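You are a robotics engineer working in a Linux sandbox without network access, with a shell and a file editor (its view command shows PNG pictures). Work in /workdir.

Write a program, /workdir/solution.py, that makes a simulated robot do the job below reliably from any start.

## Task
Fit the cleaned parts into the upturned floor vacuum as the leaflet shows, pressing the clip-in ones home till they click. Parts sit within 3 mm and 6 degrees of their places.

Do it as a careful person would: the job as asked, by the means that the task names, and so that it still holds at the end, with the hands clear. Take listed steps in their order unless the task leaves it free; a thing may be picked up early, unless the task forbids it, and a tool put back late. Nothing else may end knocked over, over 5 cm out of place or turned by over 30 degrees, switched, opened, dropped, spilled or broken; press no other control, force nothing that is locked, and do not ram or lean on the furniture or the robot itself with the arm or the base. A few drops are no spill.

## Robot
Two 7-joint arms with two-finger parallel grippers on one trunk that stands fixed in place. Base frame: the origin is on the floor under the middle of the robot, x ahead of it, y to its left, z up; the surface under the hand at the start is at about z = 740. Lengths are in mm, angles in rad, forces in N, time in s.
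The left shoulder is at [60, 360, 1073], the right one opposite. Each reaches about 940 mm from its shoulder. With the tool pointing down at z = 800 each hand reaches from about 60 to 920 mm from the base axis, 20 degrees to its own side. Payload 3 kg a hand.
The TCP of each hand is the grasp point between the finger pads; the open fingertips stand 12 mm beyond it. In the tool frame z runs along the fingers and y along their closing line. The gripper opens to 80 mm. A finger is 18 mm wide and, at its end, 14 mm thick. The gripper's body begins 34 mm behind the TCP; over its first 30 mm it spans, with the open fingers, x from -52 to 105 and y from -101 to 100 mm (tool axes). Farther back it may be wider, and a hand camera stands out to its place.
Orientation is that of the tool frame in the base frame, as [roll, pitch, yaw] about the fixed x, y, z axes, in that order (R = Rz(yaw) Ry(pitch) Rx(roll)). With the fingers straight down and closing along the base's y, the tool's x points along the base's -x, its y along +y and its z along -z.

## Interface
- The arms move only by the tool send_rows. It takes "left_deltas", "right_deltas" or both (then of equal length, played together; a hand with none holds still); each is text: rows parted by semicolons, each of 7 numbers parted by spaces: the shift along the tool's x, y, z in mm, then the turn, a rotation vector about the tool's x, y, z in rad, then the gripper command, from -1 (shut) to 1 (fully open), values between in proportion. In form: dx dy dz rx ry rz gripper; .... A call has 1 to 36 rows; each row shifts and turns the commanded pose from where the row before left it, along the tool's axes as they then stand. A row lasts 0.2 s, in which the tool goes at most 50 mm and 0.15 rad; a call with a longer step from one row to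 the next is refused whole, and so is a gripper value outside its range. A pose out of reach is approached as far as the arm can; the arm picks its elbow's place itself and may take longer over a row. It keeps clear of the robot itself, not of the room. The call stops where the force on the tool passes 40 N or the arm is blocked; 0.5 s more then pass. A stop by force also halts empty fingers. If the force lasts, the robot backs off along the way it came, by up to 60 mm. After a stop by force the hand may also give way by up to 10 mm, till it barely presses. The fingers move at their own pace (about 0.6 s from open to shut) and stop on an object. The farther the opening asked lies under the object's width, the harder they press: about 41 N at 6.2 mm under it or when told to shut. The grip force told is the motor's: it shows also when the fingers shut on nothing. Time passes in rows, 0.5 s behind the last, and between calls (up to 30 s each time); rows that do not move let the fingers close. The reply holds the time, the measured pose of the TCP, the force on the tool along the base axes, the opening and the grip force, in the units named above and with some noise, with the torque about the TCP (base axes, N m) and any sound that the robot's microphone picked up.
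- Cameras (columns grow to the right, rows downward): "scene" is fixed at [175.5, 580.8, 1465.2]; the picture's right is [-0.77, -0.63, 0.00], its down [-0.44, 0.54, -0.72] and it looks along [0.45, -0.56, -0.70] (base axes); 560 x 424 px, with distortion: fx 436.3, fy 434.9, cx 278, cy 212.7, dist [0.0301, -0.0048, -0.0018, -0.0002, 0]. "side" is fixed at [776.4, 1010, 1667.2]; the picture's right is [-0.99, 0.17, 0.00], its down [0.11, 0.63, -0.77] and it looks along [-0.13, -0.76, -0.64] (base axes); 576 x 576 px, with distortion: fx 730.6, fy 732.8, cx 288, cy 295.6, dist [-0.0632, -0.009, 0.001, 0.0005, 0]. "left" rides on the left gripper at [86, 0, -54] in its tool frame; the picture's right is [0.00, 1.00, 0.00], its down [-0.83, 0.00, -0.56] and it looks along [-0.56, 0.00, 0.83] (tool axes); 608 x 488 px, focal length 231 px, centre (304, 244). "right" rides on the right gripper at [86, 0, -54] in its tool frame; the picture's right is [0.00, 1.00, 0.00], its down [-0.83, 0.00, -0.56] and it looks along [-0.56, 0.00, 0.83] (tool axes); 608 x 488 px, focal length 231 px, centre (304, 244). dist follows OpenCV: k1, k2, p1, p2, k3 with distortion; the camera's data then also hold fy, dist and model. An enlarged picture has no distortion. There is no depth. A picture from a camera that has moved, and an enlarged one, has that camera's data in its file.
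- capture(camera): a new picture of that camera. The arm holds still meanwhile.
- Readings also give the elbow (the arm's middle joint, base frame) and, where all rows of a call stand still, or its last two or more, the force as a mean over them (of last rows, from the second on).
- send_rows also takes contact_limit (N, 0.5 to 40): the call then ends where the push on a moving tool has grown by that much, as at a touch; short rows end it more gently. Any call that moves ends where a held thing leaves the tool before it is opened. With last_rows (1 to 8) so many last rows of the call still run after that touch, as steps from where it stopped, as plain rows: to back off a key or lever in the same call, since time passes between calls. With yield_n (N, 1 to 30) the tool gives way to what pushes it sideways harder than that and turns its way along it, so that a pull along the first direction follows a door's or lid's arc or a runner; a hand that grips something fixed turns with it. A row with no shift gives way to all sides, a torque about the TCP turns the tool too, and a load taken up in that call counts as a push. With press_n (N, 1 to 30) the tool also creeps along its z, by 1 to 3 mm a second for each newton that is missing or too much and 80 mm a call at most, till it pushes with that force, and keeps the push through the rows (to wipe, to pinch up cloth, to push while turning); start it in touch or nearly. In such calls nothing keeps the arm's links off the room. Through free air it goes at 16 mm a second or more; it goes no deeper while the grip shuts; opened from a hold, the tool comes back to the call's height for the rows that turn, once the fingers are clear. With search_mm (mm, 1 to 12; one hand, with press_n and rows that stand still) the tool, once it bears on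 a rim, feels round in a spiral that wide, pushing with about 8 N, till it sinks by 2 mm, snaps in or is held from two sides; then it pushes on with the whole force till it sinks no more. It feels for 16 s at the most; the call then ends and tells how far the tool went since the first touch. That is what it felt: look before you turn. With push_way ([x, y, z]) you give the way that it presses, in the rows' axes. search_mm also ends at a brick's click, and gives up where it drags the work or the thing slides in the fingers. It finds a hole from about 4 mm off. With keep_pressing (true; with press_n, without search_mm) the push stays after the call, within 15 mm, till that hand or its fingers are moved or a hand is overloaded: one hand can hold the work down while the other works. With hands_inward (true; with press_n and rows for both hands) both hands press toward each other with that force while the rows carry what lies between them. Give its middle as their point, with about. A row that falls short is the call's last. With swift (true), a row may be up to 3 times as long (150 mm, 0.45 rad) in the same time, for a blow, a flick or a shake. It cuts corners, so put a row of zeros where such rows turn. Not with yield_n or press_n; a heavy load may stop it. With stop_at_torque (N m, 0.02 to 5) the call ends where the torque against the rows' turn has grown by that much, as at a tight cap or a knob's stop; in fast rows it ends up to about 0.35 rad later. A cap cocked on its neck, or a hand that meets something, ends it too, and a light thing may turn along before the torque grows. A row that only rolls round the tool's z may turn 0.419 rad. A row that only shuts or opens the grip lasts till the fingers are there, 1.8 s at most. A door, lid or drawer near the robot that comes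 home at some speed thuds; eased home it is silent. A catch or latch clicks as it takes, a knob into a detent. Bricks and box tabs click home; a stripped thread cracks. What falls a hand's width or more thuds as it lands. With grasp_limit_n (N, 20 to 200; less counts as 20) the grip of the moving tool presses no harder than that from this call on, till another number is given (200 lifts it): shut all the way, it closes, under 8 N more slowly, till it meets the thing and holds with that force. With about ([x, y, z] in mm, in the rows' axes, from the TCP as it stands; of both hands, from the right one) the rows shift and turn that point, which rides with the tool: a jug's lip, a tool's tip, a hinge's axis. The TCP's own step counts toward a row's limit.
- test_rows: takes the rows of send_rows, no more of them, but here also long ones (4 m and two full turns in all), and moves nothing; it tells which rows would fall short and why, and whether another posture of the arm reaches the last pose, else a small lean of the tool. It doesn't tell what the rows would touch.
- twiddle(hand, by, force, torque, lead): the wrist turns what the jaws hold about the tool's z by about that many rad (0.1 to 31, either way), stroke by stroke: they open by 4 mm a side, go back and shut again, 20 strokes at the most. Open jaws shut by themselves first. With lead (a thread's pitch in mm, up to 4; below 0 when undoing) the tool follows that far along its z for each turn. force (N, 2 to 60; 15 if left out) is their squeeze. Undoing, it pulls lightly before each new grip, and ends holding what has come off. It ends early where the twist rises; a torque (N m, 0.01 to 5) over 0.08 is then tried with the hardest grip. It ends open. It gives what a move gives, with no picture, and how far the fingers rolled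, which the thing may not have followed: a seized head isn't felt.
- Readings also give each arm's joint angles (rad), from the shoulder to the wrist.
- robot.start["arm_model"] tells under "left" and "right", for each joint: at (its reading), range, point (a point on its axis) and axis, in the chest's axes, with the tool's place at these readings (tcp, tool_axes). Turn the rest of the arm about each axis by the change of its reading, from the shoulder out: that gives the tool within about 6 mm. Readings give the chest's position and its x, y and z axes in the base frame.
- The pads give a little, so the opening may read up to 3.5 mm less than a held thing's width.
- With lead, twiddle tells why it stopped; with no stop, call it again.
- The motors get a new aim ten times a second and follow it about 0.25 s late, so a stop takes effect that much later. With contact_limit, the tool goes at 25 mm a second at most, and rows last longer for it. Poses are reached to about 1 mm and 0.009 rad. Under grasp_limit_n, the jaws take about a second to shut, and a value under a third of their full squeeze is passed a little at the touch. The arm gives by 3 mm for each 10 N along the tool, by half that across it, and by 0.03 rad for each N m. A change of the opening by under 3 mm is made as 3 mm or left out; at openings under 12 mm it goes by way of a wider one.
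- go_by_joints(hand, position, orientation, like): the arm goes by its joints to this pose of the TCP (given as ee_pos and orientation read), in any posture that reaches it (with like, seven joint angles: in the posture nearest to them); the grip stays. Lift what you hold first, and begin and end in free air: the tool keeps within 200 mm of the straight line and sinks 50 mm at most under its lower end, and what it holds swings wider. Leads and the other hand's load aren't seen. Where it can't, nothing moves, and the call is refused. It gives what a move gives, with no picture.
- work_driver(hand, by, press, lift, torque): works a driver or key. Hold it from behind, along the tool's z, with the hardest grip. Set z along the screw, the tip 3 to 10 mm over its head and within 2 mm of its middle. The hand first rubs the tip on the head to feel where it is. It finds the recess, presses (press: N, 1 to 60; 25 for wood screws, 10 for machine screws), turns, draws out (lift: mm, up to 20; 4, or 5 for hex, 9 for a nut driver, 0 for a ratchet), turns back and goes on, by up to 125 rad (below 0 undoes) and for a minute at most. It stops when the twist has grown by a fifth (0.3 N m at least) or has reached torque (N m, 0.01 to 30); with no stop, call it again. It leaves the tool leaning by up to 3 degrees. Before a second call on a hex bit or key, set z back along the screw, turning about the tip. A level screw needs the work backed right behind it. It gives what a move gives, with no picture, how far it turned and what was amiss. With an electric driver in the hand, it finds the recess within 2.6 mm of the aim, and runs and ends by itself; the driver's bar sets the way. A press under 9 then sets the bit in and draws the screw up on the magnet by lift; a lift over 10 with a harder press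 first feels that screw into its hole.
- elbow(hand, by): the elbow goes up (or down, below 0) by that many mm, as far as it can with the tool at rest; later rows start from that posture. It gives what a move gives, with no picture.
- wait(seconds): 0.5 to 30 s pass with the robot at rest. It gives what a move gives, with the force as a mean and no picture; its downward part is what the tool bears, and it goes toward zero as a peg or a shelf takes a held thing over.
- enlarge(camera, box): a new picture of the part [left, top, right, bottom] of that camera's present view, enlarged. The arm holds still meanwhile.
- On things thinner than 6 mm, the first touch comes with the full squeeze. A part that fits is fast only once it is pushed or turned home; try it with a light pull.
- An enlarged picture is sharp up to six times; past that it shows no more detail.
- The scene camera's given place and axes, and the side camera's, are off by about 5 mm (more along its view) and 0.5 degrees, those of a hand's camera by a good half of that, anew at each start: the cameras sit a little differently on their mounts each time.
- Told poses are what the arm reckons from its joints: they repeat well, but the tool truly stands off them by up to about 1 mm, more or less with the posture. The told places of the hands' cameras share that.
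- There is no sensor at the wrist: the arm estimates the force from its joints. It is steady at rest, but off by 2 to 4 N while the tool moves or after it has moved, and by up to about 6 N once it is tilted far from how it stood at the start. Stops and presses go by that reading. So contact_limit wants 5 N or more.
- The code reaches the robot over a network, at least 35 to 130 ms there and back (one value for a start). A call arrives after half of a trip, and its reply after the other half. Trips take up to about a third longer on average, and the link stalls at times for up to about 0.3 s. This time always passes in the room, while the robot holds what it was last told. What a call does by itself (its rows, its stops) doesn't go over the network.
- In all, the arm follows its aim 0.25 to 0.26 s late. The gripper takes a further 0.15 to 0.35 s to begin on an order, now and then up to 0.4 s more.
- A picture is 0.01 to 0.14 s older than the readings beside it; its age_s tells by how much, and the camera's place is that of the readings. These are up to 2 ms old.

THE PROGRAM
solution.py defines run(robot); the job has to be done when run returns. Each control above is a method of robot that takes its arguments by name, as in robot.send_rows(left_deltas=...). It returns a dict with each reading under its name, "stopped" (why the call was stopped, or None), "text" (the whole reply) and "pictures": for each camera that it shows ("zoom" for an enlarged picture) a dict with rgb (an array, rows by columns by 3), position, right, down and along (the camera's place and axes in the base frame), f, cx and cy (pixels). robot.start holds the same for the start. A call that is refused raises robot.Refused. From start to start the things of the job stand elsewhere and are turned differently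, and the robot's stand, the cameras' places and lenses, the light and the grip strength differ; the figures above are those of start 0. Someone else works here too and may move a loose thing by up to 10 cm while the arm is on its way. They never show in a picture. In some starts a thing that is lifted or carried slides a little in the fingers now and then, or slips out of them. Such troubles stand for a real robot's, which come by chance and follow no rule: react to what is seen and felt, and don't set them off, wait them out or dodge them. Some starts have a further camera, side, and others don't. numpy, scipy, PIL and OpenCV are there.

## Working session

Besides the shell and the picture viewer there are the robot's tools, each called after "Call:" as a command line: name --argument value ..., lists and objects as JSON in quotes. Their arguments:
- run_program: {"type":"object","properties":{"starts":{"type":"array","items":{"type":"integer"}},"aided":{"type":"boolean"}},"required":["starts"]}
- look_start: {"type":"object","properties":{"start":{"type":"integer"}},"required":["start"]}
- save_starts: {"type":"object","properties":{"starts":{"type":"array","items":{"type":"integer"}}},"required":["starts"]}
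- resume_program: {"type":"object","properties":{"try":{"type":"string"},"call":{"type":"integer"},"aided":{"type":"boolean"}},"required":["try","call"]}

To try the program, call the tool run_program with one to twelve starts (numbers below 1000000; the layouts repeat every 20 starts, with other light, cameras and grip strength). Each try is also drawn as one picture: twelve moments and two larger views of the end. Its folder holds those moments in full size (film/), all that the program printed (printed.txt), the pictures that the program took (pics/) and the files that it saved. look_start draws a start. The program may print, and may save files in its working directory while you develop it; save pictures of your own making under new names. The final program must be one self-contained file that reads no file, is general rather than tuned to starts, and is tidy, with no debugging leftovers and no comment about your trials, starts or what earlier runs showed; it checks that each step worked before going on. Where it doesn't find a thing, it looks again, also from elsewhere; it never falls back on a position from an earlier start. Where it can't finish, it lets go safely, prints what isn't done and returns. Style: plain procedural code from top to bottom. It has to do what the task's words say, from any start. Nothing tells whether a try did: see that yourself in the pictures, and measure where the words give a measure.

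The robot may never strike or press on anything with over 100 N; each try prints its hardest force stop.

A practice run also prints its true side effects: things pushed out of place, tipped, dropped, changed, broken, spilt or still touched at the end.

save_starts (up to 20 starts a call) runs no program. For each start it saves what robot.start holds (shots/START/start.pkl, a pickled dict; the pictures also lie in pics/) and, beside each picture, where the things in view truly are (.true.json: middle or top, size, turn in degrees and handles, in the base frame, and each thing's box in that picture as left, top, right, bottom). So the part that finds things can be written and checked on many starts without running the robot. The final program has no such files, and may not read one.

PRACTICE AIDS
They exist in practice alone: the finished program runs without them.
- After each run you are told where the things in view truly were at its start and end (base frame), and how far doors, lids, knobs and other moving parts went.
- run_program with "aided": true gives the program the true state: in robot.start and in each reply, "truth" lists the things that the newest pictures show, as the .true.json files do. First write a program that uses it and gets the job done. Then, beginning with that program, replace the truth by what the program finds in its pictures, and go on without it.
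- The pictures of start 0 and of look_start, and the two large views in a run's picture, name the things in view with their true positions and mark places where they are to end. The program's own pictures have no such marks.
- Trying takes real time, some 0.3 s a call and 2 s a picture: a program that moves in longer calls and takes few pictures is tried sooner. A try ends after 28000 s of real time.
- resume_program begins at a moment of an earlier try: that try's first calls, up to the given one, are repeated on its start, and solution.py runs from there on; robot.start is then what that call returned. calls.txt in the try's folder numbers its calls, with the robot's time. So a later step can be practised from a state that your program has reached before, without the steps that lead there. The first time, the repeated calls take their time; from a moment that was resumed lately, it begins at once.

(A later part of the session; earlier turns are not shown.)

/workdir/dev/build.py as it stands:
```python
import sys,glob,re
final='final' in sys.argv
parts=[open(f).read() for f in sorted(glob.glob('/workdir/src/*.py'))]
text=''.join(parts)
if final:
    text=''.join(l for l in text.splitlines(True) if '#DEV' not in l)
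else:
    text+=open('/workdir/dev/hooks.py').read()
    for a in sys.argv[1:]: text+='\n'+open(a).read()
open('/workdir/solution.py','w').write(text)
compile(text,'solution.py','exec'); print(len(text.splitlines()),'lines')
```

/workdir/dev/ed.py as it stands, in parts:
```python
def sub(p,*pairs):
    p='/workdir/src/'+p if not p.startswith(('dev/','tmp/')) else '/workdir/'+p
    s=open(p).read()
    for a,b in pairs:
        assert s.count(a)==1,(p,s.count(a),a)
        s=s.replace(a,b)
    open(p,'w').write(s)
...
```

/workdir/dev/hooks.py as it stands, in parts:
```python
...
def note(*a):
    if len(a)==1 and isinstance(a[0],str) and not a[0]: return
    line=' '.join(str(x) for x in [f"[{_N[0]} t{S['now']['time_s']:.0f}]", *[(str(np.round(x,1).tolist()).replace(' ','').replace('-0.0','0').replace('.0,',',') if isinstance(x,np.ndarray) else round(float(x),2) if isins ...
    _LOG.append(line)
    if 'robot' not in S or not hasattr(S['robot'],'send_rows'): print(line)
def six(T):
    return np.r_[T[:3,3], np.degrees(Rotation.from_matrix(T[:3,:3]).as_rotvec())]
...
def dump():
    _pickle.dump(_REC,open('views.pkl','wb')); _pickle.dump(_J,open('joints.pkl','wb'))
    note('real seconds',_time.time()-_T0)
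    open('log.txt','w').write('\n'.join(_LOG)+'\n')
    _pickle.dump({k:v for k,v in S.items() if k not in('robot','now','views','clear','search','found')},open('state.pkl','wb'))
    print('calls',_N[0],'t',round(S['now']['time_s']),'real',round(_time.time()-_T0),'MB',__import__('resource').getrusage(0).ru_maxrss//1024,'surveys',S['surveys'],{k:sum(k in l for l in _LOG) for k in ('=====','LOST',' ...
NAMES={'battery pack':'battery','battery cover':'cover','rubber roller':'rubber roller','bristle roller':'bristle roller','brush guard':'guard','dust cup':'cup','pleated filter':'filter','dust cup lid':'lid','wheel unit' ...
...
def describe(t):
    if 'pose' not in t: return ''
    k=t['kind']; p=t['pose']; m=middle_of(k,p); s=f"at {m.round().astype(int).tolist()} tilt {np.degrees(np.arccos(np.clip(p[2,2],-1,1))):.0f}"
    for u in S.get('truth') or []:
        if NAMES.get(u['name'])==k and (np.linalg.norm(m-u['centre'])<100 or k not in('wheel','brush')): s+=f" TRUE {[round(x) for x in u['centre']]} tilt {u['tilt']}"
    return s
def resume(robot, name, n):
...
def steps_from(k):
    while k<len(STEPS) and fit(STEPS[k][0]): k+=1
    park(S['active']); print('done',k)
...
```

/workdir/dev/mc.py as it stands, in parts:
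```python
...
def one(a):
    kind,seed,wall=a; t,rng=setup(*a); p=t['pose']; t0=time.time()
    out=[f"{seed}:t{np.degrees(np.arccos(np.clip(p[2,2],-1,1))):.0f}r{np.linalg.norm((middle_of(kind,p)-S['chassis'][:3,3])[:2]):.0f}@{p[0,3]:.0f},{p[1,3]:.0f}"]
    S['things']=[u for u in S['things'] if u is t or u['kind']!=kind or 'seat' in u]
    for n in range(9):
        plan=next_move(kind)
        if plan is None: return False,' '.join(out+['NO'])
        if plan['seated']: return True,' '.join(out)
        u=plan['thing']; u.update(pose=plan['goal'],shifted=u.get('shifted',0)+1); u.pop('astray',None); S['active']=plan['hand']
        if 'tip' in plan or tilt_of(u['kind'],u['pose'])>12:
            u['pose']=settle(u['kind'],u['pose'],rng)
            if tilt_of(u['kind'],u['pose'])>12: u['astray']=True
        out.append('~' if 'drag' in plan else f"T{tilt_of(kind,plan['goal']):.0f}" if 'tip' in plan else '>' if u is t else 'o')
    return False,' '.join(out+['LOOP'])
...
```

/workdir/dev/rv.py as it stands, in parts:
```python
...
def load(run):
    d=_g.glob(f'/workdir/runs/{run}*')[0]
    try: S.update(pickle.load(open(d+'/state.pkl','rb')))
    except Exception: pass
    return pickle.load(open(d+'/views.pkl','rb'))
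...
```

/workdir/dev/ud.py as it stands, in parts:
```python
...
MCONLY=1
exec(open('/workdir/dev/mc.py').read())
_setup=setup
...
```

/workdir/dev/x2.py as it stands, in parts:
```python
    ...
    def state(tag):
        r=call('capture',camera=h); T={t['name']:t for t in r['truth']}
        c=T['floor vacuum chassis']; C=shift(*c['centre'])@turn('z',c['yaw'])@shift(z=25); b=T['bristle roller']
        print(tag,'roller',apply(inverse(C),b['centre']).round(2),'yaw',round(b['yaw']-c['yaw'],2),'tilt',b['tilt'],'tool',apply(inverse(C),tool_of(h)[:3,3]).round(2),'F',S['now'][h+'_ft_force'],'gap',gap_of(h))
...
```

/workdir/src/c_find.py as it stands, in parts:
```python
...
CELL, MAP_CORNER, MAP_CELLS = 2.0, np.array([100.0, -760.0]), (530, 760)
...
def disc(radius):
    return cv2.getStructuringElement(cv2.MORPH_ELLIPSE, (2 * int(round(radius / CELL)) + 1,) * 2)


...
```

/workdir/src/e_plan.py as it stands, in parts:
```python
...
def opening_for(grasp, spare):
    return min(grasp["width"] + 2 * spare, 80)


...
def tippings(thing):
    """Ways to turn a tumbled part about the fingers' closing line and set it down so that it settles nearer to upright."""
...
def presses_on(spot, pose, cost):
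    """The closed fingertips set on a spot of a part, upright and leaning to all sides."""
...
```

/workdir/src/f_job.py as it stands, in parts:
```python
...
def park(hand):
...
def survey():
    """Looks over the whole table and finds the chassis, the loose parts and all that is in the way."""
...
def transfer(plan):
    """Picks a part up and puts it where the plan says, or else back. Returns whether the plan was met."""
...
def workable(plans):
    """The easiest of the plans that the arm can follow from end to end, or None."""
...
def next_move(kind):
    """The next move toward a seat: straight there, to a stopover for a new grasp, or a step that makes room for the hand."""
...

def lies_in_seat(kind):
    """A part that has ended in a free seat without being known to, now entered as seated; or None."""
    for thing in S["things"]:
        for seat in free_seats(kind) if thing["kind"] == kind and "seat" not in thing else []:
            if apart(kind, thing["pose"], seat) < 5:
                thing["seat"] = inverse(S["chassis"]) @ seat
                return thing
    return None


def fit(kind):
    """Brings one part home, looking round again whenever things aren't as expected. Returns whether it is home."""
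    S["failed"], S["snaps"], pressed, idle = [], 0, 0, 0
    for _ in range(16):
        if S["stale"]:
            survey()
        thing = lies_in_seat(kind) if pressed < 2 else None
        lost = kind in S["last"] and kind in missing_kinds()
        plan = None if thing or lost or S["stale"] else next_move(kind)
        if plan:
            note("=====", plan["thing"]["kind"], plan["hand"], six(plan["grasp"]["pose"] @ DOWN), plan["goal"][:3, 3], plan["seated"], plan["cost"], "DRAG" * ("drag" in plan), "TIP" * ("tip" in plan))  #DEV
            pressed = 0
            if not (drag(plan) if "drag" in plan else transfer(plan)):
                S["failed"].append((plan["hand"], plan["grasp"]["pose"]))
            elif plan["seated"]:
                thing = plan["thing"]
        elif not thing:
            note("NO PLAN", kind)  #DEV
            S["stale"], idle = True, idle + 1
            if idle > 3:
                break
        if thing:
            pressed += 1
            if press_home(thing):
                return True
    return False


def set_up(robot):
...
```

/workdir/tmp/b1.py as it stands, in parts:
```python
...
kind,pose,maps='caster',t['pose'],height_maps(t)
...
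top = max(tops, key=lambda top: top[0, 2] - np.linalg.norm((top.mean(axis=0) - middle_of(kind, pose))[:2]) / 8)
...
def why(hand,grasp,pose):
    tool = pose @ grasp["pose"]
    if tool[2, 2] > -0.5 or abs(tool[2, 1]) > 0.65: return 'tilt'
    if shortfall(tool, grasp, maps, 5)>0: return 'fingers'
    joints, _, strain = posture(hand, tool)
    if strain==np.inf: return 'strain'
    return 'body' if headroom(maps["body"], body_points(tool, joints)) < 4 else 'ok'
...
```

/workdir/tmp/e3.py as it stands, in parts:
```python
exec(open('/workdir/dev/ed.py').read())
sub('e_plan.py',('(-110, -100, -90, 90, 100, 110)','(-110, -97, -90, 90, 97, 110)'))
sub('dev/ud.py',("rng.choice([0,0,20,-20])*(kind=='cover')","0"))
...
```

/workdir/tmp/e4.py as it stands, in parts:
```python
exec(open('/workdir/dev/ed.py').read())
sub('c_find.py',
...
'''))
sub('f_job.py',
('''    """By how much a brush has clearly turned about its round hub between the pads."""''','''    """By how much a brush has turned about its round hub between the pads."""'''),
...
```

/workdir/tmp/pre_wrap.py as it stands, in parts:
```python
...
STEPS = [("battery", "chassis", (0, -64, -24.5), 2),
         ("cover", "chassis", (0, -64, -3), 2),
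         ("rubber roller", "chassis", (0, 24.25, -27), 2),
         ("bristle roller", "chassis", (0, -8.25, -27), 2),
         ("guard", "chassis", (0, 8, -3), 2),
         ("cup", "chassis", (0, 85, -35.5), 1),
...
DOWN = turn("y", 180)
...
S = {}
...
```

```bash
cd /workdir; cp -r src tmp/src_w11a; cat dev/ed.py; cat dev/sim.py; python3 - <<'E'
exec(open('dev/ed.py').read())
sub('e_plan.py',('''    return min(grasp["width"] + 2 * spare, 80)''','''    return min(grasp["width"] + 2 * spare, 80) if grasp["width"] else 0'''))
E
python3 dev/build.py; OMP_NUM_THREADS=1 python3 tmp/b1.py
```

```text
def sub(p,*pairs):
    p='/workdir/src/'+p if not p.startswith(('dev/','tmp/')) else '/workdir/'+p
    s=open(p).read()
    for a,b in pairs:
        assert s.count(a)==1,(p,s.count(a),a)
        s=s.replace(a,b)
    open(p,'w').write(s)
def cut(p,start,end,new):
    p='/workdir/src/'+p; s=open(p).read(); i=s.index(start); j=s.index(end,i+1) if end else len(s)
    open(p,'w').write(s[:i]+new+s[j:])
# offline planning over recorded surveys:  sim.py layout... [rand N]
exec(open('/workdir/dev/rv.py').read())
import os,time,re
note=lambda *a:None
def scene(lay):
    f=f'/workdir/tmp/scene{lay}.pkl'
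    if not os.path.exists(f):
        runs=[d for d in sorted(_g.glob('/workdir/runs/*_start*')) if int(d.split('start')[1])%20==lay and os.path.exists(d+'/views.pkl') and d.split('/')[-1][:3] in('011','012') or d.split('/')[-1][:3]>='016' and int(d.split('start')[1])%20==lay and os.path.exists(d+'/views.pkl')]
        if not runs: return False
        R=load(runs[0].split('/')[-1])[:12]; views=[getview(r) for r in R]
        S['offset']=dict.fromkeys(HANDS,np.eye(4)); S['mount']=dict.fromkeys(HANDS,np.eye(4)); S.update(table=740.,things=[]); S['mat']=find_mat(views)
        T=tposes(truth(lay)); ch=[p for k,p in T if k=='chassis'][0]; S['chassis']=ch
        for h in HANDS:
            q,_,_=fit_outline([v for v in views if v['hand']==h],chassis_outline,lambda q,v:(ch,v['told']@nudge(q)),[3,3,3,.4,.4,.4],(7,5,3,2)); S['mount'][h]=nudge(q)
        S['things']=[{'kind':k,'pose':p} for k,p in T if k!='chassis']; S['clutter']=map_clutter(views)
        pickle.dump({k:S[k] for k in ('table','mat','chassis','things','clutter','shoulder')},open(f,'wb'))
    S.update(pickle.load(open(f,'rb'))); S['front'],S['back']=np.sort(PLAN[S['mat']>0][:,0])[[0,-1]]; S.update(active='left',failed=[],opening=dict.fromkeys(HANDS,40.)); return True
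def workable(plans):
    return min(plans,key=lambda p:p['cost']) if plans else None
def shuffle(rng):
    loose=S['things']; S['things']=[]
    for t in sorted(loose,key=lambda t:-footprint(pieces_at(t['kind'],t['pose'])).sum()):
        maps=height_maps()
        for _ in range(200):
            p=shift(*rng.uniform(-70,70,2))@t['pose']; c=middle_of(t['kind'],p)*[1,1,0]; p=shift(*c)@turn('z',rng.uniform(0,360))@shift(*-c)@p
            pts=apply(p,outline_points(t['kind']))
            if headroom(maps['body'],pts)>-2 and headroom(-cv2.dilate(S['mat'],disc(4)).astype(float),pts*[1,1,0])>0.5: t['pose']=p; break
        S['things'].append(t)
def simulate():
    out=[]
    for step in STEPS:
        for n in range(10):
            plan=next_move(step[0])
            if plan is None: return out+['NO PLAN '+step[0]]
            t=plan['thing']; S['active']=plan['hand']
            if plan['seated']:
                t['seat']=inverse(S['chassis'])@plan['goal']
                if plan['cost']>13: out.append(f"{t['kind'][:4]}={plan['cost']:.0f}")
                break
            t.update(pose=plan['goal'],shifted=t.get('shifted',0)+1); out.append(f"{t['kind'][:4]}{'' if t['kind']==step[0] else '@'+step[0][:4]}{'~' if 'drag' in plan else '>'}{plan['cost']:.0f}"+f"[{plan['goal'][0,3]-S['front']:.0f}]")
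        else: return out+['LOOP']
    return out
if os.environ.get('NORESCUE'): rescue=lambda l:None
if __name__=='__main__':
  for a in sys.argv[1:]:
    lay,_,seed=a.partition(':'); t0=time.time()
    if not scene(int(lay)): continue
    if seed: shuffle(np.random.default_rng(int(seed)))
    print(a,' '.join(simulate()),f'({time.time()-t0:.0f}s)',flush=True)
2014 lines
[ 821. -297.  752. -120.   14.  120.] ease inf inf brush 5.017344362390604e-07
drags 0 26
[[  0   0   0   0   0   0   0   0   0   0   0   0   0   0   0   0   0]
 [  0   0   0   0   0   0   0   0   0   0   0   0   0   0   5   5   5]
 [  0   0   0   0   0   0   0   0   0   0   0   0   0   0  16  16  16]
 [  0   0   0   0   0   0   0   0   0   0   0   0   0   0  27  27  27]
 [  0   0   0   0   0   0   0   0   0   0   0   0   0  38  38  38  38]
 [  0   0   0   0   0   0   0   0   0   0   0   0   0  49  49  49  49]
 [  0   0   0   0   0   0   0   0   0   0   0   0   0  60  60  60  60]
 [  0   0   0   0   0   0   0   0   0   0   0   0   0  71  71  71  71]
 [  0   0   0   0   0   0   0   0   0   0   0   0   0  82  82  82  82]
 [  0   0   0   0   0   0   0   0   0   0   0   0   0  93  93  93  93]
 [  0   0   0   0   0   0   0   0   0   0   0   0   0 104 104 104 104]]
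without brush 0
[ 801.58508751 -292.366543    763.89469391] 998.0 {'left': array([  60. ,  359.8, 1073.1]), 'right': array([  60. , -360.2, 1073.1])}
Counter({'fingers': 542, 'tilt': 48, 'body': 6, 'strain': 4})
Counter({'fingers': 229, 'body': 8, 'strain': 1})
-4 inf; -8 inf; -12 18.27556227624498; -16 15.63234748569554; -24 11.581733435797508; 
```

```bash
cd /workdir; cat >> tmp/b1.py <<'E'
print(); print(c*CELL+MAP_CORNER); print((maps['fingers'][c[0]-4:c[0]+5:4,c[1]-2:c[1]+12]-S['table']).astype(int))
P=presses_on(top.mean(axis=0),pose,0)
for p in P:
    w=why('right',p,pose)
    if w in('body','strain'): print(w,six(pose@p['pose']@DOWN).round())
E
OMP_NUM_THREADS=1 python3 tmp/b1.py | tail -15; grep -E "leaflet" runs/042_start216/log.txt; grep -i -E "leaflet|stand" runs/042_start216/*.txt | head -3 | cut -c1-400; ls runs/042_start216 runs/042_start216/film
```

```text
-4 inf; -8 inf; -12 18.27556227624498; -16 15.63234748569554; -24 11.581733435797508; 
[ 802. -294.]
[[ 0  0  0  0  0  0  0  0  0 38 41 41 41 41]
 [ 0  0  0  0  0  0  0  0  0 49 52 52 52 52]
 [ 0  0  0  0  0  0  0  0  0 60 63 63 63 63]]
body [ 808. -302.  779.  -15.    4.   60.]
body [ 790. -292.  779.    4.   15.   60.]
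body [ 810. -300.  779.  -16.    2.   75.]
body [ 807. -294.  781.  -26.  -20.   73.]
body [ 790. -295.  779.    2.   16.   75.]
strain [ 790. -292.  779.  -18.    5. -119.]
strain [ 808. -302.  779.   -5.  -18. -119.]
strain [ 790. -295.  779.  -17.    2. -104.]
strain [ 810. -300.  779.   -2.  -17. -104.]
body [ 807. -294.  781.   21.  -27. -102.]
[71 t96] leaflet 772.44 -263.11 154.89 -0.5
[641 t998] leaflet 772.64 -252.21 163.8 -1.0
[659 t1029] leaflet 772.64 -252.21 163.8 -1.0
[697 t1097] leaflet 773.02 -254.21 163.83 -1.0
[716 t1134] leaflet 773.02 -254.21 163.83 -1.0
[755 t1206] leaflet 772.33 -261.11 154.91 -0.5
[775 t1241] leaflet 772.33 -261.11 154.91 -0.5
runs/042_start216/log.txt:[71 t96] leaflet 772.44 -263.11 154.89 -0.5
runs/042_start216/log.txt:[641 t998] leaflet 772.64 -252.21 163.8 -1.0
runs/042_start216/log.txt:[659 t1029] leaflet 772.64 -252.21 163.8 -1.0
runs/042_start216:
calls.txt
film
film.png
joints.pkl
log.txt
pics
printed.txt
solution.py
state.pkl
views.pkl

runs/042_start216/film:
00_0s.png
01_37s.png
02_75s.png
03_142s.png
04_196s.png
05_274s.png
06_423s.png
07_597s.png
08_793s.png
09_926s.png
10_1085s.png
11_1278s.png
```

```bash
cd /workdir; cat > tmp/b2.py <<'E'
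__name__='x'
exec(open('/workdir/dev/sim.py').read())
S.update(pickle.load(open('/workdir/runs/042_start216/state.pkl','rb'))); S['failed']=[]
C=S['clutter']
for r in (0,4,6,8):
    S['clutter']=cv2.erode(C,disc(r))
    p=next_move('caster')
    print(r,p and (p['thing']['kind'],'drag' in p,(p['goal']-p['thing']['pose'])[:3,3].round(),round(p['cost']),six(p['thing']['pose']@p['grasp']['pose']@DOWN).round()))
E
OMP_NUM_THREADS=1 python3 tmp/b2.py; python3 tmp/pv.py 042_start216 0 2000 1 1 >/dev/null 2>&1; cat tmp/pv.py; ls runs/042_start216/pics | tail -12
```

```text
0 None
4 ('caster', False, array([-194.,  100.,   -0.]), 32, array([ 803., -296.,  759.,   29.,   23., -101.]))
6 ('caster', False, array([-179.,  126.,   -0.]), 32, array([ 803., -296.,  759.,   29.,   23., -101.]))
8 ('caster', False, array([-192.,   98.,   -0.]), 28, array([ 803., -296.,  759.,   29.,   23., -101.]))
import sys,glob,cv2,numpy as np,os
run,lo,hi,cols,sc=sys.argv[1],int(sys.argv[2]),int(sys.argv[3]),int(sys.argv[4]),float(sys.argv[5])
F=sorted([f for f in glob.glob(f'/workdir/runs/{run}/pics/*.png') if lo<=int(os.path.basename(f).split('_')[0])<=hi],key=lambda f:int(os.path.basename(f).split('_')[0]))
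ims=[]
for f in F:
    im=cv2.resize((255*(cv2.imread(f)/255)**.7).astype(np.uint8),(int(608*sc),int(488*sc)),interpolation=cv2.INTER_AREA); cv2.putText(im,os.path.basename(f)[:-4],(4,16),0,.55,(0,255,255),2); ims.append(im)
while len(ims)%cols: ims.append(0*ims[0])
cv2.imwrite('/workdir/tmp/a.png',np.vstack([np.hstack(ims[i:i+cols]) for i in range(0,len(ims),cols)])); print(len(F))
808_left.json
808_left.png
811_left.json
811_left.png
822_zoom.json
822_zoom.png
825_zoom.json
825_zoom.png
829_zoom.json
829_zoom.png
832_zoom.json
832_zoom.png
```

```bash
cd /workdir; python3 - <<'E'
exec(open('dev/ed.py').read())
sub('f_job.py',('''def lies_in_seat(kind):''','''def tight_move(kind):
    """A move for which the hand gives up a part of the margin that it keeps from all that stands on the table."""
    clutter, plan = S["clutter"], None
    for margin in (4, 6):
        S["clutter"] = cv2.erode(clutter, disc(margin))
        plan = plan or next_move(kind)
    S["clutter"] = clutter
    note("TIGHT", kind, bool(plan))  #DEV
    return plan


def lies_in_seat(kind):'''),
('''        plan = None if thing or lost or S["stale"] else next_move(kind)
''','''        plan = None if thing or lost or S["stale"] else next_move(kind) or idle and tight_move(kind)
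'''))
sub('dev/hooks.py',("'DRAG','TIP',","'DRAG','TIP','TIGHT',"))
sub('dev/mc.py',("        plan=next_move(kind)\n","        plan=next_move(kind)\n        if plan is None: plan=tight_move(kind); out.append('!')\n"))
E
python3 dev/build.py; grep -n "" runs/042_start216/log.txt | grep -E "=====|LOST|NO PLAN|survey|again" | tail -22 | cut -c1-220; cat dev/x193.py dev/x199.py
```

```text
2025 lines
98:[329 t494] ===== lid left [0,0,17.8,0,0,180.0] [546.7,145.3,801.9] True 0.88  
115:[375 t570] ===== wheel left [0,0,50,0,0,90.0] [638,52.1,763.8] True 1.24  
125:[411 t616] ===== wheel left [-10.9,0,18.5,0,-105,0] [726,378.3,755.0] False 26.06  
135:[441 t660] again wheel 4 [(0.74, False), (0.59, True), (0.59, True)] at [869, 307, 755] tilt 90
136:[443 t660] ===== wheel left [-11.9,0,16.8,0,-120,0] [735.2,326.2,755.0] False 27.8  
143:[470 t708] ===== wheel left [-8,0,24,0,-37,0.0] [686,248,740.0] False 13.61  
150:[497 t748] ===== wheel left [0,0,50,0,0,90.0] [431.6,79.4,764.6] True 2.11  
162:[533 t820] ===== caster right [-5,0,21.4,-127.3,0,127.3] [650.9,-265.3,752.0] False 11.17  
169:[554 t853] ===== caster right [-5.5,0,26,0,-57,0.0] [519.8,-54.5,784.5] True 0.61  
173:[573 t883] LOST caster [642.1,-246,871.4]
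175:[585 t899] again caster 4 [(0.15, False), (0.14, True), (0.14, True)] at [778, -209, 752] tilt 90
181:[601 t931] again caster 4 [(0.65, False), (0.09, False), (0.08, False)] at [803, -293, 752] tilt 90
182:[601 t931] NO PLAN caster
194:[659 t1029] again caster 4 [(0.66, False), (0.54, True), (0.53, True)] at [803, -293, 752] tilt 90
196:[659 t1029] survey [534.2,58.4,797.9,0,0,-7.2] brush:0.49@382,-222 brush:0.25@787,-343 caster:0.66@820,-297  []
197:[659 t1029] NO PLAN caster
207:[716 t1134] again caster 4 [(0.66, False), (0.53, True), (0.5, True)] at [803, -293, 752] tilt 90
209:[716 t1134] survey [534.2,58.2,798,0,0,-7.2] brush:0.60@382,-222 brush:0.34@787,-344 caster:0.66@820,-297  []
210:[716 t1134] NO PLAN caster
224:[775 t1241] again caster 4 [(0.68, False), (0.53, True), (0.39, True)] at [804, -293, 752] tilt 90
226:[775 t1241] survey [534.2,58.4,797.7,0,0,-7.2] brush:0.54@382,-222 brush:0.36@788,-343 caster:0.68@821,-297  []
227:[775 t1241] NO PLAN caster
def _run(robot):
    resume(robot,'036_start193',104); S['things']=[t for t in S['things'] if t['kind']!='battery']; S['stale']=False
    print(find_again('battery',np.array([880,-239,750.]))); print(fit('battery')); park(S['active'])
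def _run(robot):
    resume(robot,'038_start199',718)
    R=_pickle.load(open('/workdir/runs/038_start199/views.pkl','rb')); g=next(r for r in R if r['call']==715)
    v=make_view(dict(g,rgb=cv2.imdecode(g['png'],1)),g['hand'],g['gap'])
    th=min([t for t in S['things'] if t['kind']=='brush'],key=lambda t:np.linalg.norm((t['pose']-v['tool'])[:3,3]))
    pose,sup,_=fit_pose([v],'brush',th['pose'],[1.5,1.5,.3,.2,.2,.5],(3,2,1.2,1))
    held=inverse(v['tool'])@pose
    grasp=min(GRASPS['brush'],key=lambda q:angle_between(q['pose'],inverse(held)))
    goal=min(free_seats('brush'),key=lambda s:np.linalg.norm(s[:3,3]-[509.8,56.5,797.5])+angle_between(s,tool_of('right')@held))
    plan=dict(thing=th,hand='right',grasp=grasp,held=held,traced=traced_outline(v,'brush',pose))
    print(insert(plan,goal)); let_go('right',grasp); print(press_home(th))
    steps_from(12)
```

```bash
cd /workdir; cat > dev/x216.py <<'E'
def _run(robot):
    resume(robot,'042_start216',601); S['stale']=False
    R=_pickle.load(open('/workdir/runs/042_start216/state.pkl','rb')); S['things']=R['things']
    print([ (t['kind'],'seat' in t) for t in S['things']][-4:], [s[0] for s in STEPS])
    steps_from([s[0] for s in STEPS].index('caster'))
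E
python3 dev/build.py dev/x216.py; sed -n 598,604p runs/042_start216/calls.txt | cut -c1-150
```

```text
2031 lines
598 925.6 s enlarge
599 925.9 s test_rows
600 930.9 s send_rows
601 931.0 s enlarge
602 954.0 s test_rows
603 958.2 s send_rows
604 959.4 s elbow
```

Call:
resume_program --try "042_start216" --call 601

```text
start 216: the program ran to its end; ended at 1445 s after 288 calls; force stops 0; side effects: none; picture: runs/043_start216/film.png
truly, at the start (base frame, mm): floor vacuum chassis middle [535.0, 63.0, 773.0], turned -8.0 degrees; bristle roller middle [442.0, 309.0, 754.0], turned 89.0 degrees; rubber roller middle [532.0, 314.0, 754.0], turned -77.0 degrees; battery pack middle [682.0, -168.0, 750.0], turned -158.0 degrees; dust cup middle [469.0, -176.0, 762.0], turned -90.0 degrees; pleated filter middle [400.0, -294.0, 757.0], turned 90.0 degrees; brush guard middle [632.0, 336.0, 746.0], turned -91.0 degrees; wheel unit middle [713.0, 321.0, 770.0], turned -8.0 degrees; wheel unit middle [878.0, 299.0, 755.0], turned -43.0 degrees; battery cover middle [611.0, -314.0, 747.0], turned 89.0 degrees; ball caster middle [718.0, -263.0, 752.0], turned -165.0 degrees; corner brush middle [379.0, -213.0, 748.0], turned 112.0 degrees; corner brush middle [794.0, -346.0, 748.0], turned -25.0 degrees; dust cup lid middle [594.0, -169.0, 746.0], turned -83.0 degrees; red label bottle middle [629.0, -450.0, 800.0], turned -90.0 degrees; trigger head middle [527.0, -445.0, 772.0], turned 0.0 degrees
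truly, at the end (base frame, mm): floor vacuum chassis middle [534.0, 59.0, 773.0], turned -7.0 degrees; bristle roller middle [533.0, 51.0, 785.0], turned 173.0 degrees; rubber roller middle [537.0, 84.0, 785.0], turned -7.0 degrees; battery pack middle [526.0, -3.0, 784.0], turned -7.0 degrees; dust cup middle [544.0, 143.0, 784.0], turned -7.0 degrees; pleated filter middle [579.0, 138.0, 783.0], turned 173.0 degrees; brush guard middle [535.0, 67.0, 801.0], turned 173.0 degrees; wheel unit middle [638.0, 54.0, 794.0], turned -7.0 degrees; wheel unit middle [432.0, 80.0, 794.0], turned -7.0 degrees; battery cover middle [526.0, -4.0, 802.0], turned -7.0 degrees; ball caster middle [520.0, -53.0, 803.0], turned -11.0 degrees; corner brush middle [438.0, -14.0, 806.0], turned -127.0 degrees; corner brush middle [602.0, -21.0, 806.0], turned 113.0 degrees; dust cup lid middle [544.0, 143.0, 809.0], turned -7.0 degrees
[('wheel', True), ('brush', False), ('brush', False), ('caster', False)] ['battery', 'cover', 'rubber roller', 'bristle roller', 'guard', 'cup', 'filter', 'lid', 'wheel', 'wheel', 'caster', 'brush', 'brush']
done 13
calls 889 t 1445 real 1194 MB 648 surveys 5 {'=====': 8, 'NO PLAN': 1, 'DRAG': 1, 'TIGHT': 1, 'again': 3}
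```

```bash
cd /workdir
cat > dev/flip.py <<'E'
# dev only: lays cover, guard and lid upside down, to practise the recovery
_tilt=tilt_of
def _run(robot):
    global tilt_of
    set_up(robot); survey(); res=[]
    for kind in ('cover','guard','lid'):
        tilt_of=lambda k,p:180-_tilt(k,p)
        for n in range(4):
            t=next((t for t in S['things'] if t['kind']==kind),None)
            if t is None or _tilt(kind,t['pose'])>150: break
            plan=workable(tippings(t))
            if not plan: note('CANNOT FLIP',kind); break
            note('FLIP',kind,_tilt(kind,t['pose']),_tilt(kind,plan['goal']))
            transfer(plan)
        tilt_of=_tilt
        note('FLIPDONE',kind,describe(t) if t else None)
        res.append((kind,t and round(_tilt(kind,t['pose']))))
    print(res)
    k=0
    while k<8 and fit(STEPS[k][0]): k+=1
    park(S['active']); print('done',k)
E
python3 dev/build.py dev/flip.py
```

```text
2047 lines
```

Call:
run_program --starts '[201,203,204,205]' --aided true

```text
start 201: the program ran to its end; ended at 537 s after 377 calls; force stops 0; side effects: none; picture: runs/044_start201/film.png
truly, at the start (base frame, mm): floor vacuum chassis middle [522.0, 166.0, 773.0], turned -91.0 degrees; bristle roller middle [315.0, 171.0, 754.0], turned -97.0 degrees; rubber roller middle [362.0, 347.0, 754.0], turned -169.0 degrees; battery pack middle [539.0, -31.0, 750.0], turned -87.0 degrees; dust cup middle [371.0, -77.0, 762.0], turned -91.0 degrees; pleated filter middle [305.0, -166.0, 757.0], turned 174.0 degrees; brush guard middle [478.0, 440.0, 746.0], turned 178.0 degrees; wheel unit middle [632.0, 422.0, 755.0], turned -67.0 degrees; wheel unit middle [337.0, 438.0, 755.0], turned -30.0 degrees; battery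 cover middle [543.0, -215.0, 747.0], turned -95.0 degrees; ball caster middle [292.0, -81.0, 752.0], turned 113.0 degrees; corner brush middle [632.0, -33.0, 748.0], turned -62.0 degrees; corner brush middle [719.0, -188.0, 748.0], turned 123.0 degrees; dust cup lid middle [463.0, -62.0, 746.0], turned -96.0 degrees; caster stand middle [449.0, -205.0, 749.0], turned -90.0 degrees; red label bottle middle [529.0, -350.0, 800.0], turned -90.0 degrees
truly, at the end (base frame, mm): floor vacuum chassis middle [522.0, 166.0, 773.0], turned -91.0 degrees; bristle roller middle [515.0, 167.0, 785.0], turned -91.0 degrees; rubber roller middle [546.0, 166.0, 785.0], turned 88.0 degrees; battery pack middle [458.0, 168.0, 784.0], turned -91.0 degrees; dust cup middle [607.0, 165.0, 784.0], turned -91.0 degrees; pleated filter middle [606.0, 129.0, 783.0], turned -90.0 degrees; brush guard middle [530.0, 166.0, 801.0], turned 89.0 degrees; wheel unit middle [632.0, 422.0, 755.0], turned -67.0 degrees; wheel unit middle [337.0, 438.0, 755.0], turned -30.0 degrees; battery cover middle [458.0, 167.0, 802.0], turned -91.0 degrees; ball caster middle [292.0, -81.0, 752.0], turned 113.0 degrees; corner brush middle [632.0, -33.0, 748.0], turned -62.0 degrees; corner brush middle [719.0, -188.0, 748.0], turned 123.0 degrees; dust cup lid middle [607.0, 165.0, 809.0], turned -91.0 degrees; yellow label bottle middle [444.0, -920.0, 800.0], turned -90.0 degrees
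[('cover', 0), ('guard', 0), ('lid', 0)]
done 8
calls 377 t 536 real 556 MB 323 surveys 1 {'=====': 8, 'felt': 1}

start 203: the program ran to its end; ended at 668 s after 438 calls; force stops 0; side effects: none; picture: runs/044_start203/film.png
truly, at the start (base frame, mm): floor vacuum chassis middle [416.0, 87.0, 773.0], turned 0.0 degrees; bristle roller middle [339.0, 393.0, 754.0], turned 130.0 degrees; rubber roller middle [444.0, 379.0, 754.0], turned -87.0 degrees; battery pack middle [607.0, 7.0, 750.0], turned -1.0 degrees; dust cup middle [380.0, -169.0, 762.0], turned -90.0 degrees; pleated filter middle [318.0, -118.0, 757.0], turned 6.0 degrees; brush guard middle [524.0, 365.0, 746.0], turned -90.0 degrees; wheel unit middle [612.0, 161.0, 755.0], turned -78.0 degrees; wheel unit middle [625.0, 293.0, 755.0], turned -25.0 degrees; battery cover middle [548.0, -236.0, 747.0], turned -81.0 degrees; ball caster middle [460.0, -311.0, 752.0], turned 145.0 degrees; corner brush middle [619.0, -104.0, 748.0], turned -70.0 degrees; corner brush middle [740.0, -239.0, 748.0], turned -150.0 degrees; dust cup lid middle [452.0, -131.0, 746.0], turned -92.0 degrees; red label bottle middle [529.0, -400.0, 800.0], turned -90.0 degrees; caster stand middle [449.0, -255.0, 749.0], turned -90.0 degrees
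truly, at the end (base frame, mm): floor vacuum chassis middle [415.0, 87.0, 773.0], turned 0.0 degrees; bristle roller middle [414.0, 79.0, 785.0], turned -180.0 degrees; rubber roller middle [415.0, 111.0, 785.0], turned 0.0 degrees; battery pack middle [415.0, 22.0, 784.0], turned 0.0 degrees; dust cup middle [415.0, 171.0, 784.0], turned 0.0 degrees; pleated filter middle [451.0, 171.0, 783.0], turned 0.0 degrees; brush guard middle [415.0, 95.0, 801.0], turned 0.0 degrees; wheel unit middle [612.0, 161.0, 755.0], turned -78.0 degrees; wheel unit middle [625.0, 293.0, 755.0], turned -25.0 degrees; battery cover middle [415.0, 23.0, 802.0], turned -180.0 degrees; ball caster middle [460.0, -311.0, 752.0], turned 145.0 degrees; corner brush middle [619.0, -104.0, 748.0], turned -70.0 degrees; corner brush middle [740.0, -239.0, 748.0], turned -150.0 degrees; dust cup lid middle [415.0, 171.0, 809.0], turned 0.0 degrees
[('cover', 0), ('guard', 0), ('lid', 0)]
done 8
calls 438 t 668 real 684 MB 463 surveys 1 {'=====': 9, 'LOST': 1, 'felt': 2, 'SLID': 2, 'DRAG': 1, 'again': 2}

start 204: the program ran to its end; ended at 1008 s after 618 calls; force stops 0; side effects: none; picture: runs/044_start204/film.png
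truly, at the start (base frame, mm): floor vacuum chassis middle [489.0, -60.0, 773.0], turned -90.0 degrees; bristle roller middle [359.0, 236.0, 754.0], turned 105.0 degrees; rubber roller middle [432.0, 207.0, 754.0], turned -87.0 degrees; battery pack middle [564.0, -265.0, 750.0], turned -93.0 degrees; dust cup middle [339.0, -408.0, 762.0], turned 20.0 degrees; pleated filter middle [360.0, -289.0, 757.0], turned -157.0 degrees; brush guard middle [518.0, 245.0, 746.0], turned -84.0 degrees; wheel unit middle [671.0, 221.0, 755.0], turned -148.0 degrees; wheel unit middle [709.0, 342.0, 755.0], turned -20.0 degrees; battery cover middle [543.0, -404.0, 747.0], turned -85.0 degrees; ball caster middle [622.0, -248.0, 752.0], turned -5.0 degrees; corner brush middle [643.0, -334.0, 748.0], turned 103.0 degrees; corner brush middle [779.0, -366.0, 748.0], turned -68.0 degrees; dust cup lid middle [459.0, -279.0, 746.0], turned -88.0 degrees; caster stand middle [449.0, -405.0, 749.0], turned -90.0 degrees; leaflet middle [793.0, -60.0, 873.0], turned -90.0 degrees
truly, at the end (base frame, mm): floor vacuum chassis middle [489.0, -60.0, 773.0], turned -90.0 degrees; bristle roller middle [481.0, -60.0, 785.0], turned 90.0 degrees; rubber roller middle [514.0, -61.0, 785.0], turned -90.0 degrees; battery pack middle [425.0, -60.0, 784.0], turned 90.0 degrees; dust cup middle [574.0, -59.0, 784.0], turned -90.0 degrees; pleated filter middle [573.0, -94.0, 783.0], turned -90.0 degrees; brush guard middle [497.0, -60.0, 801.0], turned -90.0 degrees; wheel unit middle [671.0, 221.0, 755.0], turned -148.0 degrees; wheel unit middle [709.0, 342.0, 755.0], turned -20.0 degrees; battery cover middle [425.0, -60.0, 802.0], turned -90.0 degrees; ball caster middle [622.0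, -248.0, 752.0], turned -5.0 degrees; corner brush middle [643.0, -334.0, 748.0], turned 103.0 degrees; corner brush middle [779.0, -366.0, 748.0], turned -68.0 degrees; dust cup lid middle [574.0, -59.0, 809.0], turned -90.0 degrees; green label bottle middle [444.0, -630.0, 800.0], turned -90.0 degrees; trigger head middle [427.0, -545.0, 772.0], turned 0.0 degrees
[('cover', 0), ('guard', None), ('lid', None)]
done 8
calls 618 t 1008 real 976 MB 640 surveys 2 {'=====': 10, 'LOST': 3, 'felt': 1, 'DRAG': 1, 'TIP': 1, 'again': 4}

start 205: the program ran to its end; ended at 1880 s after 1061 calls; force stops 0; side effects: none; picture: runs/044_start205/film.png
truly, at the start (base frame, mm): floor vacuum chassis middle [426.0, 106.0, 773.0], turned -168.0 degrees; bristle roller middle [411.0, 400.0, 754.0], turned -81.0 degrees; rubber roller middle [479.0, 367.0, 754.0], turned -90.0 degrees; battery pack middle [651.0, 48.0, 750.0], turned 6.0 degrees; dust cup middle [370.0, -161.0, 762.0], turned -65.0 degrees; pleated filter middle [523.0, -323.0, 757.0], turned 112.0 degrees; brush guard middle [624.0, 418.0, 746.0], turned 15.0 degrees; wheel unit middle [655.0, 145.0, 755.0], turned -141.0 degrees; wheel unit middle [789.0, 399.0, 755.0], turned 7.0 degrees; battery cover middle [615.0, -268.0, 747.0], turned -93.0 degrees; ball caster middle [794.0, -179.0, 752.0], turned 42.0 degrees; corner brush middle [668.0, -124.0, 748.0], turned -178.0 degrees; corner brush middle [714.0, -236.0, 748.0], turned 3.0 degrees; dust cup lid middle [525.0, -128.0, 746.0], turned 5.0 degrees; caster stand middle [499.0, -255.0, 749.0], turned -90.0 degrees; trigger head middle [477.0, -395.0, 772.0], turned 0.0 degrees
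truly, at the end (base frame, mm): floor vacuum chassis middle [426.0, 106.0, 773.0], turned -168.0 degrees; bristle roller middle [425.0, 114.0, 785.0], turned 11.0 degrees; rubber roller middle [431.0, 82.0, 785.0], turned -168.0 degrees; dust cup middle [370.0, -161.0, 762.0], turned -65.0 degrees; pleated filter middle [523.0, -323.0, 757.0], turned 112.0 degrees; brush guard middle [516.0, 318.0, 746.0], turned -143.0 degrees; wheel unit middle [656.0, 144.0, 755.0], turned -141.0 degrees; wheel unit middle [789.0, 399.0, 755.0], turned 7.0 degrees; battery cover middle [413.0, 169.0, 802.0], turned 12.0 degrees; ball caster middle [794.0, -179.0, 752.0], turned 42.0 degrees; corner brush middle [668.0, -124.0, 748.0], turned -178.0 degrees; corner brush middle [714.0, -236.0, 748.0], turned 3.0 degrees; dust cup lid middle [551.0, -137.0, 746.0], turned -23.0 degrees
[('cover', 0), ('guard', None), ('lid', None)]
done 4
calls 1061 t 1880 real 1809 MB 689 surveys 5 {'=====': 17, 'LOST': 4, 'pick failed': 5, 'SLID': 1, 'NO PLAN': 3, 'NOT HOME': 1, 'TIP': 6, 'again': 22, 'MISSING': 3}
```

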